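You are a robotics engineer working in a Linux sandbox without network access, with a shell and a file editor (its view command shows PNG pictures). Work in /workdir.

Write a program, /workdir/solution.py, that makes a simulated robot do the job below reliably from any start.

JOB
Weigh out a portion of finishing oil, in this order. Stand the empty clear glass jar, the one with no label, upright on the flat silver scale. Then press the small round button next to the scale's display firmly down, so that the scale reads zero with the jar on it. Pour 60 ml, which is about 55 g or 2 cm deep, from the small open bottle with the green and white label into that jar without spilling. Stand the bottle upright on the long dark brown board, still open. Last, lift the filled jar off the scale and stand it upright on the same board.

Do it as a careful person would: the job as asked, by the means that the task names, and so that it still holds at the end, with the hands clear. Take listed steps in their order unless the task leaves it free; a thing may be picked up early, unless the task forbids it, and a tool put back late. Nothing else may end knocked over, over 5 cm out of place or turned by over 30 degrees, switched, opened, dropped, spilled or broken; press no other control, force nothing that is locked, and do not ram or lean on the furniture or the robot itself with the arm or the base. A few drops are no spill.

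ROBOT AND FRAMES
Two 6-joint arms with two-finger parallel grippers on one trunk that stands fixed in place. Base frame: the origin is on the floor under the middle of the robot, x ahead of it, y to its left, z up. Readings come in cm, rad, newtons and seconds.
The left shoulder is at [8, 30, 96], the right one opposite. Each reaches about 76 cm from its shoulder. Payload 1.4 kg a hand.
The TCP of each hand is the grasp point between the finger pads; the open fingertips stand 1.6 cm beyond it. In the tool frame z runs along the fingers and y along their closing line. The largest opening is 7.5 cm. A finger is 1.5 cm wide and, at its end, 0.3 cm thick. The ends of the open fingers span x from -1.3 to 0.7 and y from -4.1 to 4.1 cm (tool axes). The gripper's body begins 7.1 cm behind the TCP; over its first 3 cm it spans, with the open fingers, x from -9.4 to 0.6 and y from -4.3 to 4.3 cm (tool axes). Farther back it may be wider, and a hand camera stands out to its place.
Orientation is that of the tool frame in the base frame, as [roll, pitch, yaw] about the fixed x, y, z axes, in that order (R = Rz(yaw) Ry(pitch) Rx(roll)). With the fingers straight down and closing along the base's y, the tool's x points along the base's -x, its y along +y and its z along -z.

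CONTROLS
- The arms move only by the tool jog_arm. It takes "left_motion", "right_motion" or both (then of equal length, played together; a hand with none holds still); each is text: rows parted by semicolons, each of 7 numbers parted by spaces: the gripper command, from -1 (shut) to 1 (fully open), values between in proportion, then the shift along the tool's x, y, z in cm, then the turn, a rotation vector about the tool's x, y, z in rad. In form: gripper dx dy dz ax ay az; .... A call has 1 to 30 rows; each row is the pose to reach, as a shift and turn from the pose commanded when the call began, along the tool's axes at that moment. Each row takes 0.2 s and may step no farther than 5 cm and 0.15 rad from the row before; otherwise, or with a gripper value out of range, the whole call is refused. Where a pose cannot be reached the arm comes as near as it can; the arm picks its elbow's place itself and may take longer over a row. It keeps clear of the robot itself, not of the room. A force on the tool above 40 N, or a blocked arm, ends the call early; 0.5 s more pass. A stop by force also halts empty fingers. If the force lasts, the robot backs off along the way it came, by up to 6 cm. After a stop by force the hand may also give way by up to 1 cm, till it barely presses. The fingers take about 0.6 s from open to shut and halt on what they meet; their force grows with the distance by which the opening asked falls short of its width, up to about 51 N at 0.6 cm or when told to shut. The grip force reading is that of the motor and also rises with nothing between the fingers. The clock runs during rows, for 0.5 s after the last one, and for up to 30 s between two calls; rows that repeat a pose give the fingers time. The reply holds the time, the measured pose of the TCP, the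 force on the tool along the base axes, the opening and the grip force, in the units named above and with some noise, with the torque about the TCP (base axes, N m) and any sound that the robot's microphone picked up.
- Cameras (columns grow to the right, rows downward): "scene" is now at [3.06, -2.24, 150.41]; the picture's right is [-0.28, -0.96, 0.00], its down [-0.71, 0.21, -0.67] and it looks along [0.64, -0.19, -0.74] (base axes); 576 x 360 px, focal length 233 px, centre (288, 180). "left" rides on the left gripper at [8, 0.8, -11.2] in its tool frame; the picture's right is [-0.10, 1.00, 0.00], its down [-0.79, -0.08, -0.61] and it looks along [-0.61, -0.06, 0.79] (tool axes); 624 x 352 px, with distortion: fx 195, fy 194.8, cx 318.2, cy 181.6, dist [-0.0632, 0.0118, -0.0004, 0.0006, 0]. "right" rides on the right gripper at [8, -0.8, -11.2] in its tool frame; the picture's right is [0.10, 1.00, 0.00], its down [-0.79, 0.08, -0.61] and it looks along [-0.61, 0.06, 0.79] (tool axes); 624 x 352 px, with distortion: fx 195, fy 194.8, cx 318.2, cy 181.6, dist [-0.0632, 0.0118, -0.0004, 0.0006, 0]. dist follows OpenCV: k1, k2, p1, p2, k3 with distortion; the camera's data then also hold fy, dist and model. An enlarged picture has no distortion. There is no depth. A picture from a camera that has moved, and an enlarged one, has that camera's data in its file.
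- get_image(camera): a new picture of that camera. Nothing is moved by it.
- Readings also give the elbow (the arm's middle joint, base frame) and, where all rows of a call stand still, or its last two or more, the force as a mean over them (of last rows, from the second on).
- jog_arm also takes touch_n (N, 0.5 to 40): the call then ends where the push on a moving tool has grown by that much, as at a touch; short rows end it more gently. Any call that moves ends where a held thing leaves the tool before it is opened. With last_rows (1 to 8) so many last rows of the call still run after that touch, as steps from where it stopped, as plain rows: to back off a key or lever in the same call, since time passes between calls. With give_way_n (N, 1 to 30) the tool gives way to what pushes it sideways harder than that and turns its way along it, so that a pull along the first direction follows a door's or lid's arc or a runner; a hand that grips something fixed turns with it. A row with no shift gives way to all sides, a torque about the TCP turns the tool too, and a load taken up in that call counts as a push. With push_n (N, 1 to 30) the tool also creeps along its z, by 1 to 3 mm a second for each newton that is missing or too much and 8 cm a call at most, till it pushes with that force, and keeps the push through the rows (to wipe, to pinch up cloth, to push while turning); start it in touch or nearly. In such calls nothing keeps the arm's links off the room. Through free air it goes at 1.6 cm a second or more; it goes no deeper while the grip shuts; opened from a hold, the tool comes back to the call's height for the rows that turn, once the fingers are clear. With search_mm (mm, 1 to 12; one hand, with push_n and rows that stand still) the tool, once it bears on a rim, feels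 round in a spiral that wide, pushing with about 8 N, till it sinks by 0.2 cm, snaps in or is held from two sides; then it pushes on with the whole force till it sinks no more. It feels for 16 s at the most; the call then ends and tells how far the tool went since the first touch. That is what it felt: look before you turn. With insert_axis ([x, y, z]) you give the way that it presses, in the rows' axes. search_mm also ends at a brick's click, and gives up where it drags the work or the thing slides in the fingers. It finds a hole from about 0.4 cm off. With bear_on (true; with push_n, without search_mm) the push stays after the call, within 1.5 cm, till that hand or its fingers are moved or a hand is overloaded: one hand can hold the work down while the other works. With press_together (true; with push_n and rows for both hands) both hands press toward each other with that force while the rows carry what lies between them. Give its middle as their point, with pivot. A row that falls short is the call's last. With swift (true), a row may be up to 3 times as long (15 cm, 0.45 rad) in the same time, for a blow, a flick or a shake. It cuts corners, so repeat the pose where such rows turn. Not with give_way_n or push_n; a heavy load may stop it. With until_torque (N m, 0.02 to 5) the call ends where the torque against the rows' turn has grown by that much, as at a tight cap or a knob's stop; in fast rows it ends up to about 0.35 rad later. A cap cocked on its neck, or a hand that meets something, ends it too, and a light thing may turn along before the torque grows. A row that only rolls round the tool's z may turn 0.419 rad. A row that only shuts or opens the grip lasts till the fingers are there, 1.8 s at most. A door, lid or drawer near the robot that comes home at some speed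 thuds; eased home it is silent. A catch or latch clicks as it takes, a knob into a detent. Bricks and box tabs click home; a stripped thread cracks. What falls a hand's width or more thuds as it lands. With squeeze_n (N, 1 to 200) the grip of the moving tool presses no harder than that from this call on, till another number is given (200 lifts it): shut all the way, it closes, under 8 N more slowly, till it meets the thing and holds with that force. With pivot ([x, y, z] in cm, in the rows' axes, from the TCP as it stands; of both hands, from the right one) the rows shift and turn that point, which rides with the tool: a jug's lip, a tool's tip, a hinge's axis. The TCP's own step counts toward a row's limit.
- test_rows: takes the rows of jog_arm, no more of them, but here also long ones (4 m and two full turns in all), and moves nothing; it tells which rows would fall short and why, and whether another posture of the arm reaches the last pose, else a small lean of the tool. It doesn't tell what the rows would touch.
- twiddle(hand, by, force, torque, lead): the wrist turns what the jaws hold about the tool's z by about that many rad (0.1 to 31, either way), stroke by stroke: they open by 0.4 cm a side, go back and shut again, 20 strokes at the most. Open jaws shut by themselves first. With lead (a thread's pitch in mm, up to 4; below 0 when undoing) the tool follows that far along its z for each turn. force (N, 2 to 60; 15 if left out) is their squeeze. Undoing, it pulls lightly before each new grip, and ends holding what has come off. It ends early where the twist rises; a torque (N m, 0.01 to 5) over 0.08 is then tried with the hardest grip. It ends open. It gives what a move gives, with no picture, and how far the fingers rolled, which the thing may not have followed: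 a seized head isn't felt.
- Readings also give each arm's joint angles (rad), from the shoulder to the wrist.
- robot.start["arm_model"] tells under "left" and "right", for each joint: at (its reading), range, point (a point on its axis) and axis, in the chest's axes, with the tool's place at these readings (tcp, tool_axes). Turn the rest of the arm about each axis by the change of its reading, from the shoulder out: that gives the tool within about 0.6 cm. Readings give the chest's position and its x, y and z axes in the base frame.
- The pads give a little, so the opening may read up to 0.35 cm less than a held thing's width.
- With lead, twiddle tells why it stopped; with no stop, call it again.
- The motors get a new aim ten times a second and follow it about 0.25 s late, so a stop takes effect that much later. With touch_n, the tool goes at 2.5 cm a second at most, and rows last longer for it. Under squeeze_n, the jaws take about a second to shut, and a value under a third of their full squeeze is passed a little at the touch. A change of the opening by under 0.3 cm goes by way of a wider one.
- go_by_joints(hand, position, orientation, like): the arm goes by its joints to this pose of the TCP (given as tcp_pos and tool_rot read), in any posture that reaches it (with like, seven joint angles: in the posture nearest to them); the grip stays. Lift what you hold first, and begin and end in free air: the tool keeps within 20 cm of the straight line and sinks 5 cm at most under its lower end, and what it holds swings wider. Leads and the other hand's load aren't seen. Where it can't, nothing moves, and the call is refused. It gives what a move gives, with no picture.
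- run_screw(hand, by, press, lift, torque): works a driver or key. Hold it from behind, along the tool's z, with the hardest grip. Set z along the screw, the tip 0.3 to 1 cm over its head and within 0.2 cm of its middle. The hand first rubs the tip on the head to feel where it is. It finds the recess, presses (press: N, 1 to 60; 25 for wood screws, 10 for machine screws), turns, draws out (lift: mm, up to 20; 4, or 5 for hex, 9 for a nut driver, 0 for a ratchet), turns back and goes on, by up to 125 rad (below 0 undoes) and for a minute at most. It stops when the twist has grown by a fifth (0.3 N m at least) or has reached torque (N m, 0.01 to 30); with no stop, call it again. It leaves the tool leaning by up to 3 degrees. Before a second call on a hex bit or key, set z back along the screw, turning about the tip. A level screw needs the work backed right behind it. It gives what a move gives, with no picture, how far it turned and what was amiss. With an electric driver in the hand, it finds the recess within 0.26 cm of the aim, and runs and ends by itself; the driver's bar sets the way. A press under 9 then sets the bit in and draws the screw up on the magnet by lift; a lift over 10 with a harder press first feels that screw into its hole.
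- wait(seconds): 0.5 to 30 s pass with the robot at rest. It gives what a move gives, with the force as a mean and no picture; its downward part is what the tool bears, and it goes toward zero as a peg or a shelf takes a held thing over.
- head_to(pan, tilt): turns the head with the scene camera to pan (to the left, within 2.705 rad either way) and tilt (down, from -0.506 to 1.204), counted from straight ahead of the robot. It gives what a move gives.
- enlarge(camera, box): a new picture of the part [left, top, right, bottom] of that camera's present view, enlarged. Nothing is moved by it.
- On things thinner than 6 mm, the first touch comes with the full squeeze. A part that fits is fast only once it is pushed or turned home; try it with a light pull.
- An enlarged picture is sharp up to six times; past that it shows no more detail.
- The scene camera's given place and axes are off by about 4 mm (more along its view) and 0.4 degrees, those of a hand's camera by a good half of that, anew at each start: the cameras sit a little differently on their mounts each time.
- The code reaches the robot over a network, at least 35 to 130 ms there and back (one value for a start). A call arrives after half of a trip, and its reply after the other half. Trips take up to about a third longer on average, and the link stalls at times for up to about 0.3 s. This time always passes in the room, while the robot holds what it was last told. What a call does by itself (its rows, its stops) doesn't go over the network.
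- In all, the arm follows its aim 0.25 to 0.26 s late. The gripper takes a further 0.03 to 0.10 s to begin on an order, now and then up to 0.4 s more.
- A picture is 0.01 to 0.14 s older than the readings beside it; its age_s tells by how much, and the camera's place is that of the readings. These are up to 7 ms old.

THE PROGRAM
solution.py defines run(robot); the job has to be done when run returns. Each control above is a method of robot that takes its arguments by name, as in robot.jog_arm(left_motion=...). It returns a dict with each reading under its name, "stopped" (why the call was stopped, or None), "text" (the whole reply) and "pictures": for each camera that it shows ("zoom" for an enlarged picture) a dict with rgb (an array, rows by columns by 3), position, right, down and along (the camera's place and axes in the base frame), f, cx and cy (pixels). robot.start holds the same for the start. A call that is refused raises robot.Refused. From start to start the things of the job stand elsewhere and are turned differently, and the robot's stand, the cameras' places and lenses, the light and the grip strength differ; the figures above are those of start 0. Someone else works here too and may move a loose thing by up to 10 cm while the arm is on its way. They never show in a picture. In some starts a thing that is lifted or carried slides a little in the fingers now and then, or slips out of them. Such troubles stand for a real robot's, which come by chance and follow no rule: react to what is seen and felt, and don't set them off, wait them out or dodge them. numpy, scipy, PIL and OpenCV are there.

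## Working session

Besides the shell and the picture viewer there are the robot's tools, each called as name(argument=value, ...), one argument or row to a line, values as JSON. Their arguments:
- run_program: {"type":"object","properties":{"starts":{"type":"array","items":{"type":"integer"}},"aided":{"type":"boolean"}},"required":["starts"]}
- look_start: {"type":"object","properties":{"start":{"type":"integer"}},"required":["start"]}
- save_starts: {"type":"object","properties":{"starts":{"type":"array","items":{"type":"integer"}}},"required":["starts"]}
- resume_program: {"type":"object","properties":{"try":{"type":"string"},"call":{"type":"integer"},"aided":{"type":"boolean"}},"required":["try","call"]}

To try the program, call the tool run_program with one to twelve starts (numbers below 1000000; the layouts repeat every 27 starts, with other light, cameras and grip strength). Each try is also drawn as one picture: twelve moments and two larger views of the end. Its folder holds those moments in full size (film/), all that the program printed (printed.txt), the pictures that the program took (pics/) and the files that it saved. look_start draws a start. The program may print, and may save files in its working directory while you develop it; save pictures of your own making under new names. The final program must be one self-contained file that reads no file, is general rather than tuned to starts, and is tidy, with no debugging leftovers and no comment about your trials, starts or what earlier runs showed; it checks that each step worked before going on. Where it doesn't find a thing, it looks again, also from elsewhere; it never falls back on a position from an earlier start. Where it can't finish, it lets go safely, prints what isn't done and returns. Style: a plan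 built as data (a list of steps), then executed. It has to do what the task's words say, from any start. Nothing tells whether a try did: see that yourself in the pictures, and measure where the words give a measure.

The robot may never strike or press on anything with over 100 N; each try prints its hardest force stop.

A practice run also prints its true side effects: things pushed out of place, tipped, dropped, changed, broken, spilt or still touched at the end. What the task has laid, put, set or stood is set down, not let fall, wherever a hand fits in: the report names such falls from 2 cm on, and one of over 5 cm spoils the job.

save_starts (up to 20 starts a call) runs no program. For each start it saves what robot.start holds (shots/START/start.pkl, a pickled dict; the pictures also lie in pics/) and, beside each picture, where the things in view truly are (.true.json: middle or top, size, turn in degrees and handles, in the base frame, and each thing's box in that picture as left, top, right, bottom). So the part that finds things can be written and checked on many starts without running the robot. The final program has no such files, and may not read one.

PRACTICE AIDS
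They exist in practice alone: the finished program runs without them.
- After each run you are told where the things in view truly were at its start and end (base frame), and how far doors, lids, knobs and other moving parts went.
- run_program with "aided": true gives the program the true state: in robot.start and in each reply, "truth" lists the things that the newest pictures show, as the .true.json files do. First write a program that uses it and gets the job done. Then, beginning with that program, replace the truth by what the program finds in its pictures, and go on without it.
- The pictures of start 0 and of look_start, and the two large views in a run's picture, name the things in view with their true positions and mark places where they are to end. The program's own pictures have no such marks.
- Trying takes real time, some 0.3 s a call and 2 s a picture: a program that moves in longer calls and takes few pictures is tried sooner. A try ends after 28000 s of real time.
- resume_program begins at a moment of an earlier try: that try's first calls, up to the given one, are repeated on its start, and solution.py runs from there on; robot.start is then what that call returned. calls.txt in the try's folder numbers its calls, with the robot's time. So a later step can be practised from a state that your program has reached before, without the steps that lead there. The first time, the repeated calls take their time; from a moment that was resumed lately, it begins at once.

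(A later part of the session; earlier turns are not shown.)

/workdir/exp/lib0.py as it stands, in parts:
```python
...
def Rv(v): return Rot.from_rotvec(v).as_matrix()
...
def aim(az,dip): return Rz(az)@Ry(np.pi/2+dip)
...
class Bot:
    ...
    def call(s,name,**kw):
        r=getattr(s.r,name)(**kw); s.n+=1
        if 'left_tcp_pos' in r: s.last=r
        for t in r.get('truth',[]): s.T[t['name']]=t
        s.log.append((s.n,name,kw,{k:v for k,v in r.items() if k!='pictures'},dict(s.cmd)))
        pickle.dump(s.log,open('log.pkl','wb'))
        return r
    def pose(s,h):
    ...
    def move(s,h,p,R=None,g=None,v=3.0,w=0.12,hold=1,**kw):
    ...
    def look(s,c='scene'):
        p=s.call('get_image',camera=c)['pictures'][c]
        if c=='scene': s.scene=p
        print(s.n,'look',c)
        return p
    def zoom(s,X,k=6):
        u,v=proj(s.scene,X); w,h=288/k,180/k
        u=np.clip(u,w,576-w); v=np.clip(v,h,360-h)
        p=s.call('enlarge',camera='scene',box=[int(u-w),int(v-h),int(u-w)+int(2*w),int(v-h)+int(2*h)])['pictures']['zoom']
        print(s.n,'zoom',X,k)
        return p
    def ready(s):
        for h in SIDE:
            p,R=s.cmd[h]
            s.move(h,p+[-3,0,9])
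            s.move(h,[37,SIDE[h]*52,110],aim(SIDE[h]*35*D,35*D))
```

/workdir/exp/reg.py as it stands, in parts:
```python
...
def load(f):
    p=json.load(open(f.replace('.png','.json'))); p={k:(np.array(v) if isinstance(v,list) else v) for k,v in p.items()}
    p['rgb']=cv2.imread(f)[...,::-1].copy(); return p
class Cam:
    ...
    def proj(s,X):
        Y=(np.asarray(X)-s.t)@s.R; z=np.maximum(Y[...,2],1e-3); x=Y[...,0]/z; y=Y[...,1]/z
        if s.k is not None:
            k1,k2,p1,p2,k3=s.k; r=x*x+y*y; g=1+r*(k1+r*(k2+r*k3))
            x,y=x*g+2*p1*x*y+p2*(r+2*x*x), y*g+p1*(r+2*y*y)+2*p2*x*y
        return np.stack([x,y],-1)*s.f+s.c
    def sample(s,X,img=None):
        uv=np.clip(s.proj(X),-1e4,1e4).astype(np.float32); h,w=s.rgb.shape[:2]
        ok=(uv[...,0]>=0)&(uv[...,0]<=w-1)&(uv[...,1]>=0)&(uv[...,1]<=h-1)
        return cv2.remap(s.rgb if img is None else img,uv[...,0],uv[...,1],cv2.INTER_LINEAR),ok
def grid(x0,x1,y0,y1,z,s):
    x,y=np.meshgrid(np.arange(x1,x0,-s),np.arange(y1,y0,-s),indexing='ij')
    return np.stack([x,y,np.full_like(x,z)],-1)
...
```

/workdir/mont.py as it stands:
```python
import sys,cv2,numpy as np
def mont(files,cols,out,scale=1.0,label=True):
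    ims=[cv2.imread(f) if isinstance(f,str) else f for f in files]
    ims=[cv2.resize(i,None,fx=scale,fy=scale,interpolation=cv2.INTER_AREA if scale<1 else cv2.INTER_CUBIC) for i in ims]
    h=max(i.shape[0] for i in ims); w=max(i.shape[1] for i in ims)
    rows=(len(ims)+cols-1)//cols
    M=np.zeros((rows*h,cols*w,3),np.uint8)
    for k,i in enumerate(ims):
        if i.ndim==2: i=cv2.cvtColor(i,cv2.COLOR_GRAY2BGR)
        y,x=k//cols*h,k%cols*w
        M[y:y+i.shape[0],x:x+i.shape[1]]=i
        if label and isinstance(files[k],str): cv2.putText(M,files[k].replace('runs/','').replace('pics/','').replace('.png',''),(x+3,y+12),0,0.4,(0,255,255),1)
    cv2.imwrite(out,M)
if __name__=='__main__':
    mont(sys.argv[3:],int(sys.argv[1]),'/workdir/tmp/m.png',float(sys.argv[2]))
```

View /workdir/tmp/m.png

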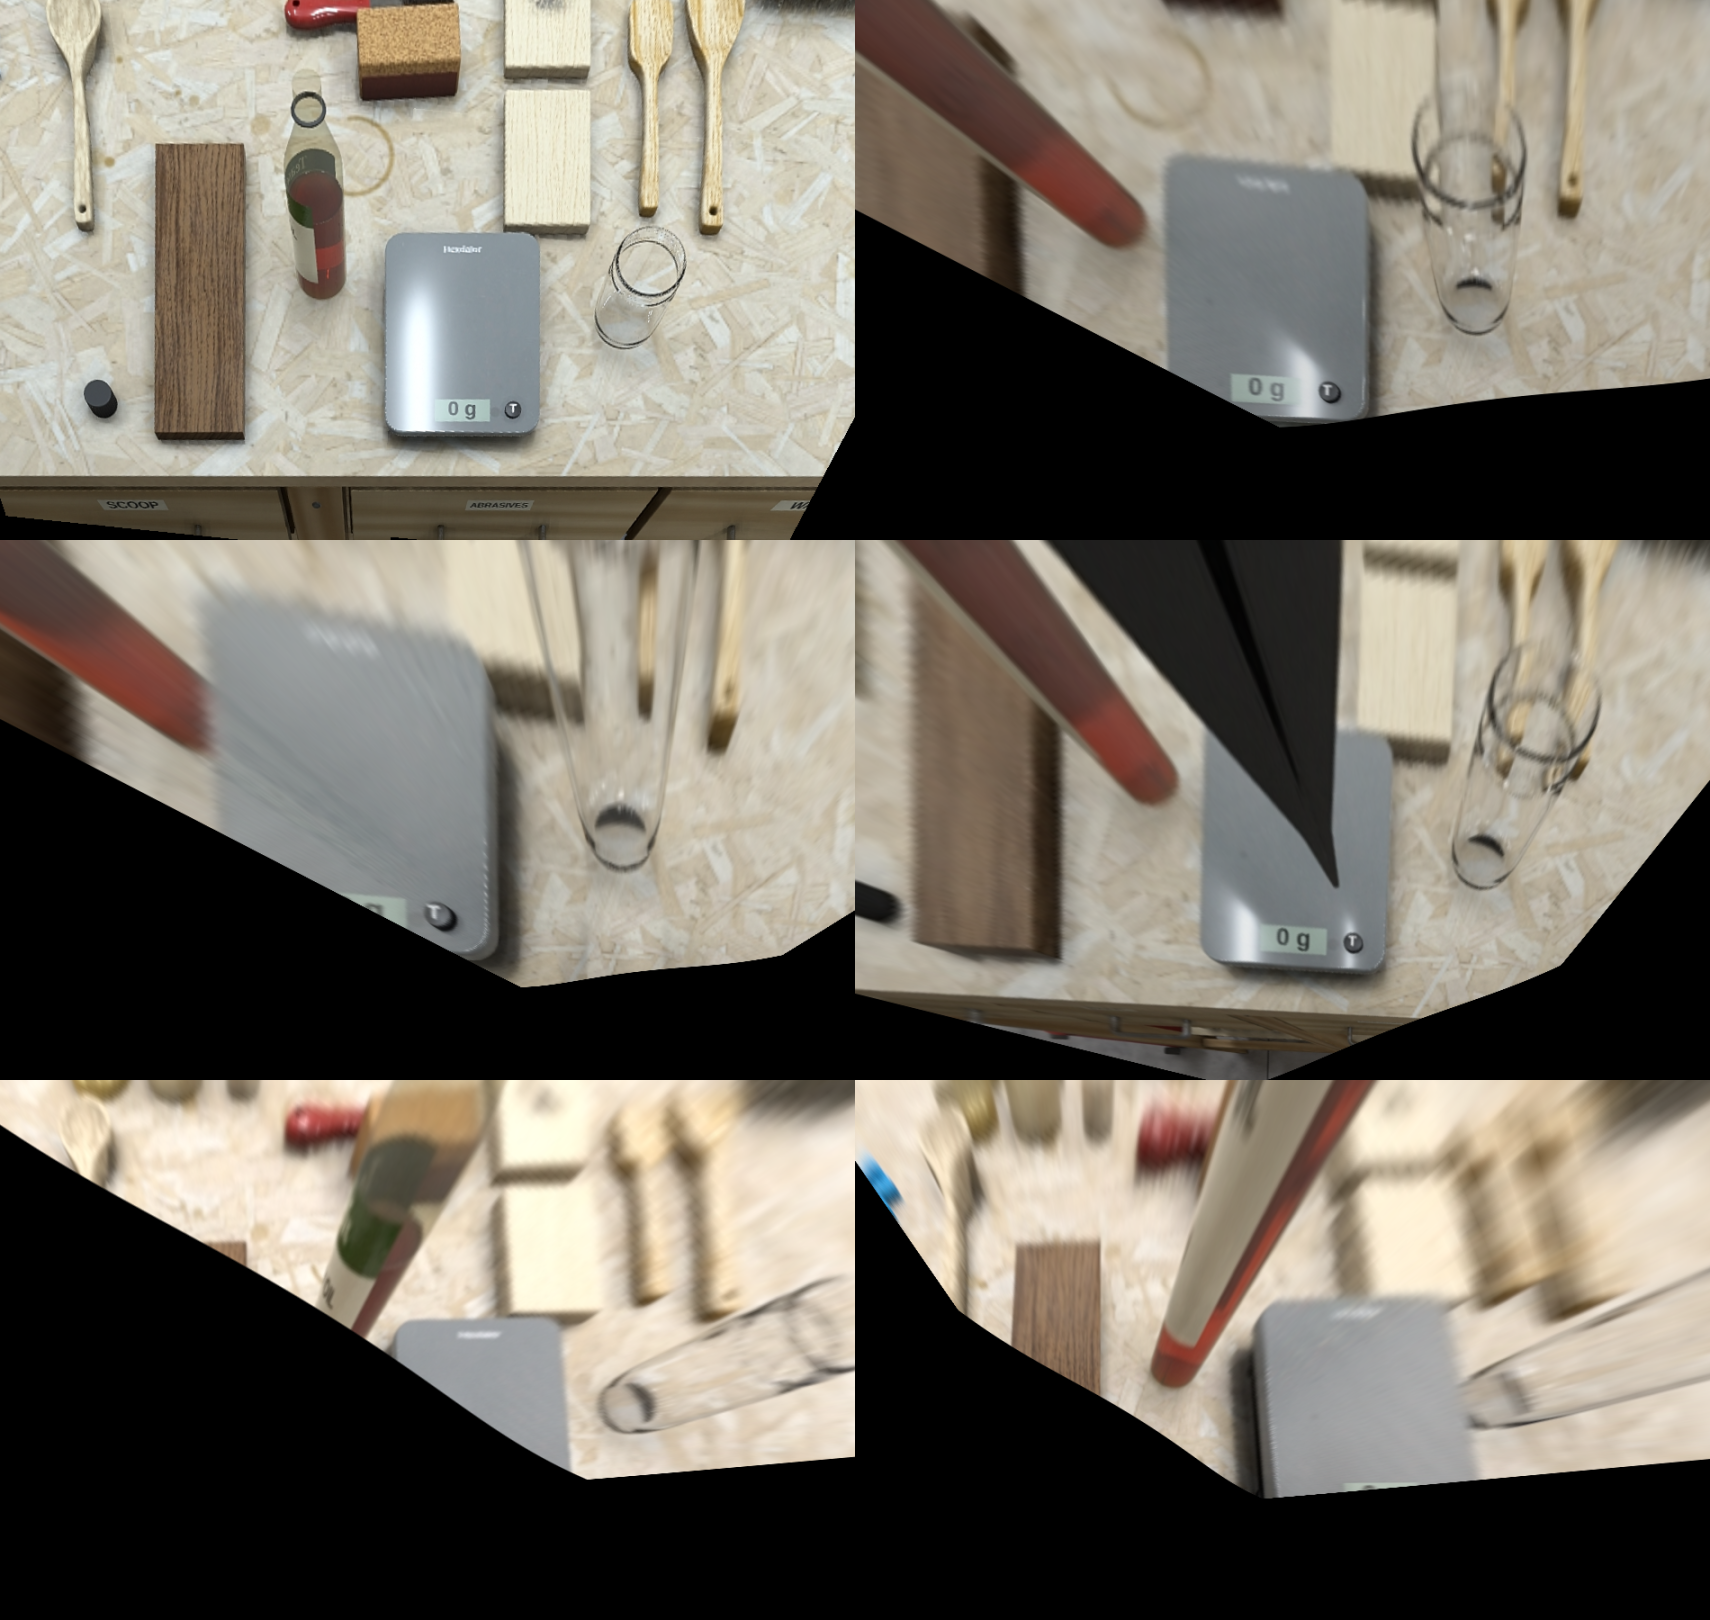

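```bash
cd /workdir; cat > exp/reg2.py <<'EOF'
from reg import *
CELL=0.15
def grain(rgb,ok):
    g=np.log(rgb[...,2].astype(np.float32)*0.7+rgb[...,1]*np.float32(0.3)+20); m=ok.astype(np.float32)
    def bl(s): return cv2.GaussianBlur(g*m,(0,0),s)/(cv2.GaussianBlur(m,(0,0),s)+1e-4)
    return np.clip(bl(1.3)-bl(6),-0.08,0.08)*m
def bench(rgb,ok):
    v=cv2.GaussianBlur(rgb[...,1].astype(np.float32),(0,0),1.5)
    ref=np.percentile(v[ok],75)
    return ok&(v>0.75*ref)
def register(cam,G,ref,refok,tcp,verbose=True):
    t0,R0=cam.t.copy(),cam.R.copy()
    rng=np.random.default_rng(0)
    x=np.zeros(6)
    def setp(x):
        Q=Rv(x[3:]); cam.R=Q@R0; cam.t=tcp+Q@(t0-tcp)+x[:3]
    prior=np.array([1,1,1,.08,.08,.08])
    for S,tol in ((30,3.0),(10,1.5),(5,1.0)):
        setp(x)
        im,ok=cam.sample(G)
        d=G-cam.t; dist=np.linalg.norm(d,axis=-1)
        foot=dist**2/abs(d[...,2])/cam.f[0]
        ok&=foot<0.8
        ok=bench(im,ok)
        g=grain(im,ok); H=13
        X=[];U=[];Q=[]
        cov=cv2.blur(ok.astype(np.float32),(2*H+1,2*H+1))
        for i in range(H+S,G.shape[0]-H-S,11):
            for j in range(H+S,G.shape[1]-H-S,11):
                if cov[i,j]<0.93: continue
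                c=cv2.matchTemplate(ref[i-H-S:i+H+S+1,j-H-S:j+H+S+1],g[i-H:i+H+1,j-H:j+H+1],cv2.TM_CCOEFF_NORMED)
                _,m,_,(b,a)=cv2.minMaxLoc(c)
                if m<0.5 or min(a,b)==0 or max(a,b)==2*S: continue
                da=0.5*(c[a-1,b]-c[a+1,b])/(c[a-1,b]-2*m+c[a+1,b]); db=0.5*(c[a,b-1]-c[a,b+1])/(c[a,b-1]-2*m+c[a,b+1])
                X.append(G[i,j]-CELL*np.array([a+da-S,b+db-S,0])); U.append(G[i,j]); Q.append(m)
        X=np.array(X); U=cam.proj(np.array(U))
        def res(x): setp(x); return cam.proj(X)-U
        r0=res(x); J=np.stack([(res(x+1e-3*prior*e)-r0)/1e-3 for e in np.eye(6)],-1)
        idx=rng.integers(len(X),size=(600,3))
        A=J[idx].reshape(600,6,6); bb=-r0[idx].reshape(600,6)
        sol=np.linalg.solve(A.transpose(0,2,1)@A+np.eye(6),(np.einsum('nij,ni->nj',A,bb)-x/prior)[...,None])[...,0]
        e=np.linalg.norm(r0+np.einsum('mij,nj->nmi',J,sol),axis=-1)
        k=np.argmax((e<tol).sum(1)); inl=e[k]<tol; x=x+sol[k]*prior
        for _ in range(3):
            f=least_squares(lambda x:np.r_[res(x)[inl].ravel(),x/prior],x,loss='soft_l1',f_scale=0.5); x=f.x
            e=np.linalg.norm(res(x),axis=1); inl=e<tol
        sd=np.sqrt(np.diag(np.linalg.inv(f.jac.T@f.jac)))
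        if verbose: print('   ',len(X),inl.sum(),np.median(e[inl]).round(2),x[:3],x[3:]/D,'sd',sd[:3],sd[3:]/D)
    setp(x); return x
if __name__=='__main__':
    P='runs/003_start0/pics/'
    G=grid(35,105,-60,45,88,CELL)
    M=np.zeros(G.shape,np.uint8); OK=np.zeros(G.shape[:2],bool)
    for i in [11,12,13,8,9,10]:
        im,ok=Cam(load(P+'%03d_zoom.png'%i)).sample(G); M[ok]=im[ok]; OK|=ok
    OK=bench(M,OK); ref=grain(M,OK)
    log=pickle.load(open('runs/003_start0/log.pkl','rb'))
    tc=[]
    for n,name,kw,r,c in log:
        if 'left_tcp_pos' in r: last=r
        if name=='get_image' and kw['camera']!='scene': tc.append(np.array(last[kw['camera']+'_tcp_pos']))
    for f,t in zip(['015_right','018_right','022_right','025_right','028_right','035_left','038_left','044_left','048_right','051_right','052_left'],tc):
        print(f,t); t0=time.time()
        try: register(Cam(load(P+f+'.png')),G,ref,OK,t)
        except Exception as e: print(e)
    print(time.time()-t0)
EOF
python3 exp/reg2.py
```

```text
015_right [ 54.13 -29.52 103.03]
    216 188 0.33 [ 0.15  0.08 -0.72] [-2.26  1.31  1.1 ] sd [0.04 0.04 0.04] [0.1  0.13 0.09]
    250 222 0.13 [ 0.11  0.06 -0.69] [-2.18  1.32  1.2 ] sd [0.03 0.03 0.03] [0.05 0.09 0.04]
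    236 219 0.14 [ 0.12  0.07 -0.69] [-2.2   1.35  1.18] sd [0.03 0.03 0.03] [0.05 0.1  0.04]
018_right [ 57.53 -29.45  95.55]
    196 179 0.57 [ 0.17  0.05 -0.64] [-2.29  1.42  1.02] sd [0.03 0.02 0.02] [0.07 0.12 0.08]
    164 159 0.14 [ 0.14  0.04 -0.62] [-2.2   1.37  1.16] sd [0.02 0.01 0.02] [0.06 0.1  0.06]
    165 158 0.14 [ 0.12  0.04 -0.62] [-2.19  1.36  1.18] sd [0.02 0.02 0.02] [0.06 0.1  0.06]
022_right [ 64.18 -29.43  99.41]
    163 131 0.44 [ 0.05  0.09 -0.67] [-2.13  1.37  1.33] sd [0.04 0.05 0.05] [0.14 0.14 0.12]
    196 170 0.18 [ 0.09  0.11 -0.7 ] [-2.22  1.4   1.28] sd [0.03 0.03 0.03] [0.06 0.1  0.06]
    175 158 0.16 [ 0.1   0.12 -0.71] [-2.23  1.41  1.26] sd [0.03 0.03 0.03] [0.06 0.1  0.07]
025_right [ 52.2  -16.57  95.95]
    288 242 0.44 [ 0.22 -0.15 -0.57] [-1.83  0.82  2.07] sd [0.02 0.02 0.02] [0.05 0.11 0.03]
    221 199 0.18 [ 0.22 -0.12 -0.55] [-1.85  0.88  2.07] sd [0.02 0.02 0.02] [0.04 0.1  0.03]
    222 202 0.17 [ 0.22 -0.13 -0.56] [-1.83  0.84  2.09] sd [0.02 0.02 0.02] [0.04 0.1  0.03]
028_right [ 63.13 -11.31  97.18]
    132 61 1.07 [-0.01 -0.42 -1.28] [-0.54 -0.76  0.4 ] sd [0.09 0.17 0.07] [0.3  0.3  0.46]
    108 68 0.7 [-0.03 -0.31 -1.2 ] [-1.36 -0.4   0.52] sd [0.07 0.11 0.05] [0.21 0.23 0.3 ]
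    84 61 0.21 [ 0.22 -0.24 -0.73] [-2.8   0.59  1.11] sd [0.08 0.09 0.09] [0.31 0.23 0.28]
035_left [ 59.7    8.6  108.05]
    72 49 0.44 [-0.25 -0.16  0.21] [ 0.56 -2.15  0.16] sd [0.17 0.18 0.16] [0.23 0.31 0.25]
    82 78 0.2 [-0.28 -0.21  0.22] [ 0.63 -2.19  0.19] sd [0.12 0.13 0.12] [0.17 0.24 0.17]
    79 72 0.12 [-0.27 -0.2   0.23] [ 0.64 -2.17  0.16] sd [0.12 0.14 0.13] [0.18 0.26 0.18]
038_left [61.85  7.62 98.73]
    45 19 0.75 [-0.08 -0.51  0.25] [ 1.26 -2.34  0.97] sd [0.16 0.24 0.15] [0.75 0.61 0.7 ]
    29 25 0.46 [-0.01 -0.53  0.21] [ 1.07 -2.42  0.97] sd [0.09 0.15 0.08] [0.37 0.32 0.38]
    22 17 0.33 [-0.13 -0.2   0.39] [ 0.74 -1.97 -0.02] sd [0.1  0.13 0.08] [0.32 0.36 0.38]
044_left [ 56.8   -7.02 102.46]
    114 56 0.53 [-0.71 -0.33  0.57] [ 0.23 -1.71  0.46] sd [0.13 0.14 0.08] [0.25 0.22 0.29]
    92 62 0.21 [-0.62 -0.25  0.58] [ 0.16 -1.62  0.2 ] sd [0.14 0.17 0.09] [0.28 0.24 0.34]
    73 65 0.2 [-0.67 -0.34  0.56] [ 0.24 -1.69  0.36] sd [0.13 0.14 0.08] [0.25 0.21 0.29]
048_right [ 47.9  -28.17 102.15]
    93 48 0.55 [ 0.32  0.62 -0.48] [-1.62 -1.11  0.61] sd [0.05 0.17 0.14] [0.53 0.24 0.22]
    58 40 0.4 [ 0.3   0.4  -0.42] [-0.97 -1.01  0.69] sd [0.05 0.12 0.12] [0.33 0.19 0.16]
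    55 42 0.25 [ 0.3   0.37 -0.4 ] [-1.04 -0.98  0.93] sd [0.05 0.09 0.1 ] [0.24 0.18 0.14]
051_right [ 47.91 -28.13 102.15]
    90 46 0.52 [ 0.34  0.53 -0.38] [-1.68 -1.08  0.9 ] sd [0.05 0.17 0.16] [0.52 0.27 0.25]
    59 40 0.34 [ 0.32  0.32 -0.38] [-0.93 -1.09  0.94] sd [0.05 0.11 0.11] [0.28 0.19 0.17]
    53 41 0.22 [ 0.33  0.34 -0.38] [-1.04 -1.1   1.08] sd [0.05 0.09 0.1 ] [0.25 0.18 0.14]
052_left [ 56.97  -7.08 100.72]
    97 55 0.51 [-0.41 -0.42  0.19] [ 0.53 -1.86 -0.16] sd [0.09 0.13 0.09] [0.23 0.23 0.24]
    54 44 0.22 [-0.4  -0.36  0.23] [ 0.54 -1.83 -0.25] sd [0.09 0.1  0.08] [0.22 0.27 0.2 ]
    51 44 0.19 [-0.45 -0.37  0.22] [ 0.52 -1.88 -0.16] sd [0.09 0.1  0.07] [0.2  0.26 0.22]
0.17400169372558594
```

```bash
cd /workdir; python3 - <<'EOF'
s=open('exp/lib0.py').read()
s=s.replace("""        s.log.append((s.n,name,kw,{k:v for k,v in r.items() if k!='pictures'},dict(s.cmd)))
        pickle.dump(s.log,open('log.pkl','wb'))
""","""        with open('log.pkl','ab') as f: pickle.dump((s.n,name,kw,r),f)
""")
open('exp/lib0.py','w').write(s)
EOF
cat exp/lib0.py > solution.py; cat >> solution.py <<'EOF'
def run(robot):
    b=Bot(robot)
    b.ready()
    b.call('head_to',pan=-0.1,tilt=0.8)
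    p=b.look(); k=880/p['f']
    J=np.array(b.T['clean spare jar']['centre']); B=np.array(b.T['linseed oil bottle']['centre']); S=np.array(b.T['bench scale pan']['top'])
    for x,y in ((92,20),(88,-35),(56,28),(54,-40),(56,-6)): b.zoom([x,y,88],k)
    b.zoom(J); b.zoom(B); b.zoom(S-[3,0,0])
    az=np.arctan2(J[1]+30,J[0]-6); u=np.array([np.cos(az),np.sin(az),0])
    R=aim(az,35*D)
    b.move('right',J-8*u+[0,0,11],R)
    b.look('right')
    b.move('right',J-4*u+[0,0,7.5],R)
    b.look('right'); b.call('enlarge',camera='right',box=[156,0,468,176])
    b.move('right',J-7.5*u+[0,0,4.5],R)
    b.call('enlarge',camera='right',box=[210,70,418,187])
    az=np.arctan2(B[1]-30,B[0]-6); u=np.array([np.cos(az),np.sin(az),0])
    R=aim(az,22*D)
    b.move('left',B-10*u+[0,0,10],R)
    b.look('left')
    b.move('left',B-8*u+[0,0,3],R)
    b.look('left'); b.call('enlarge',camera='left',box=[110,0,526,235])
EOF
```

```text
(no output)
```

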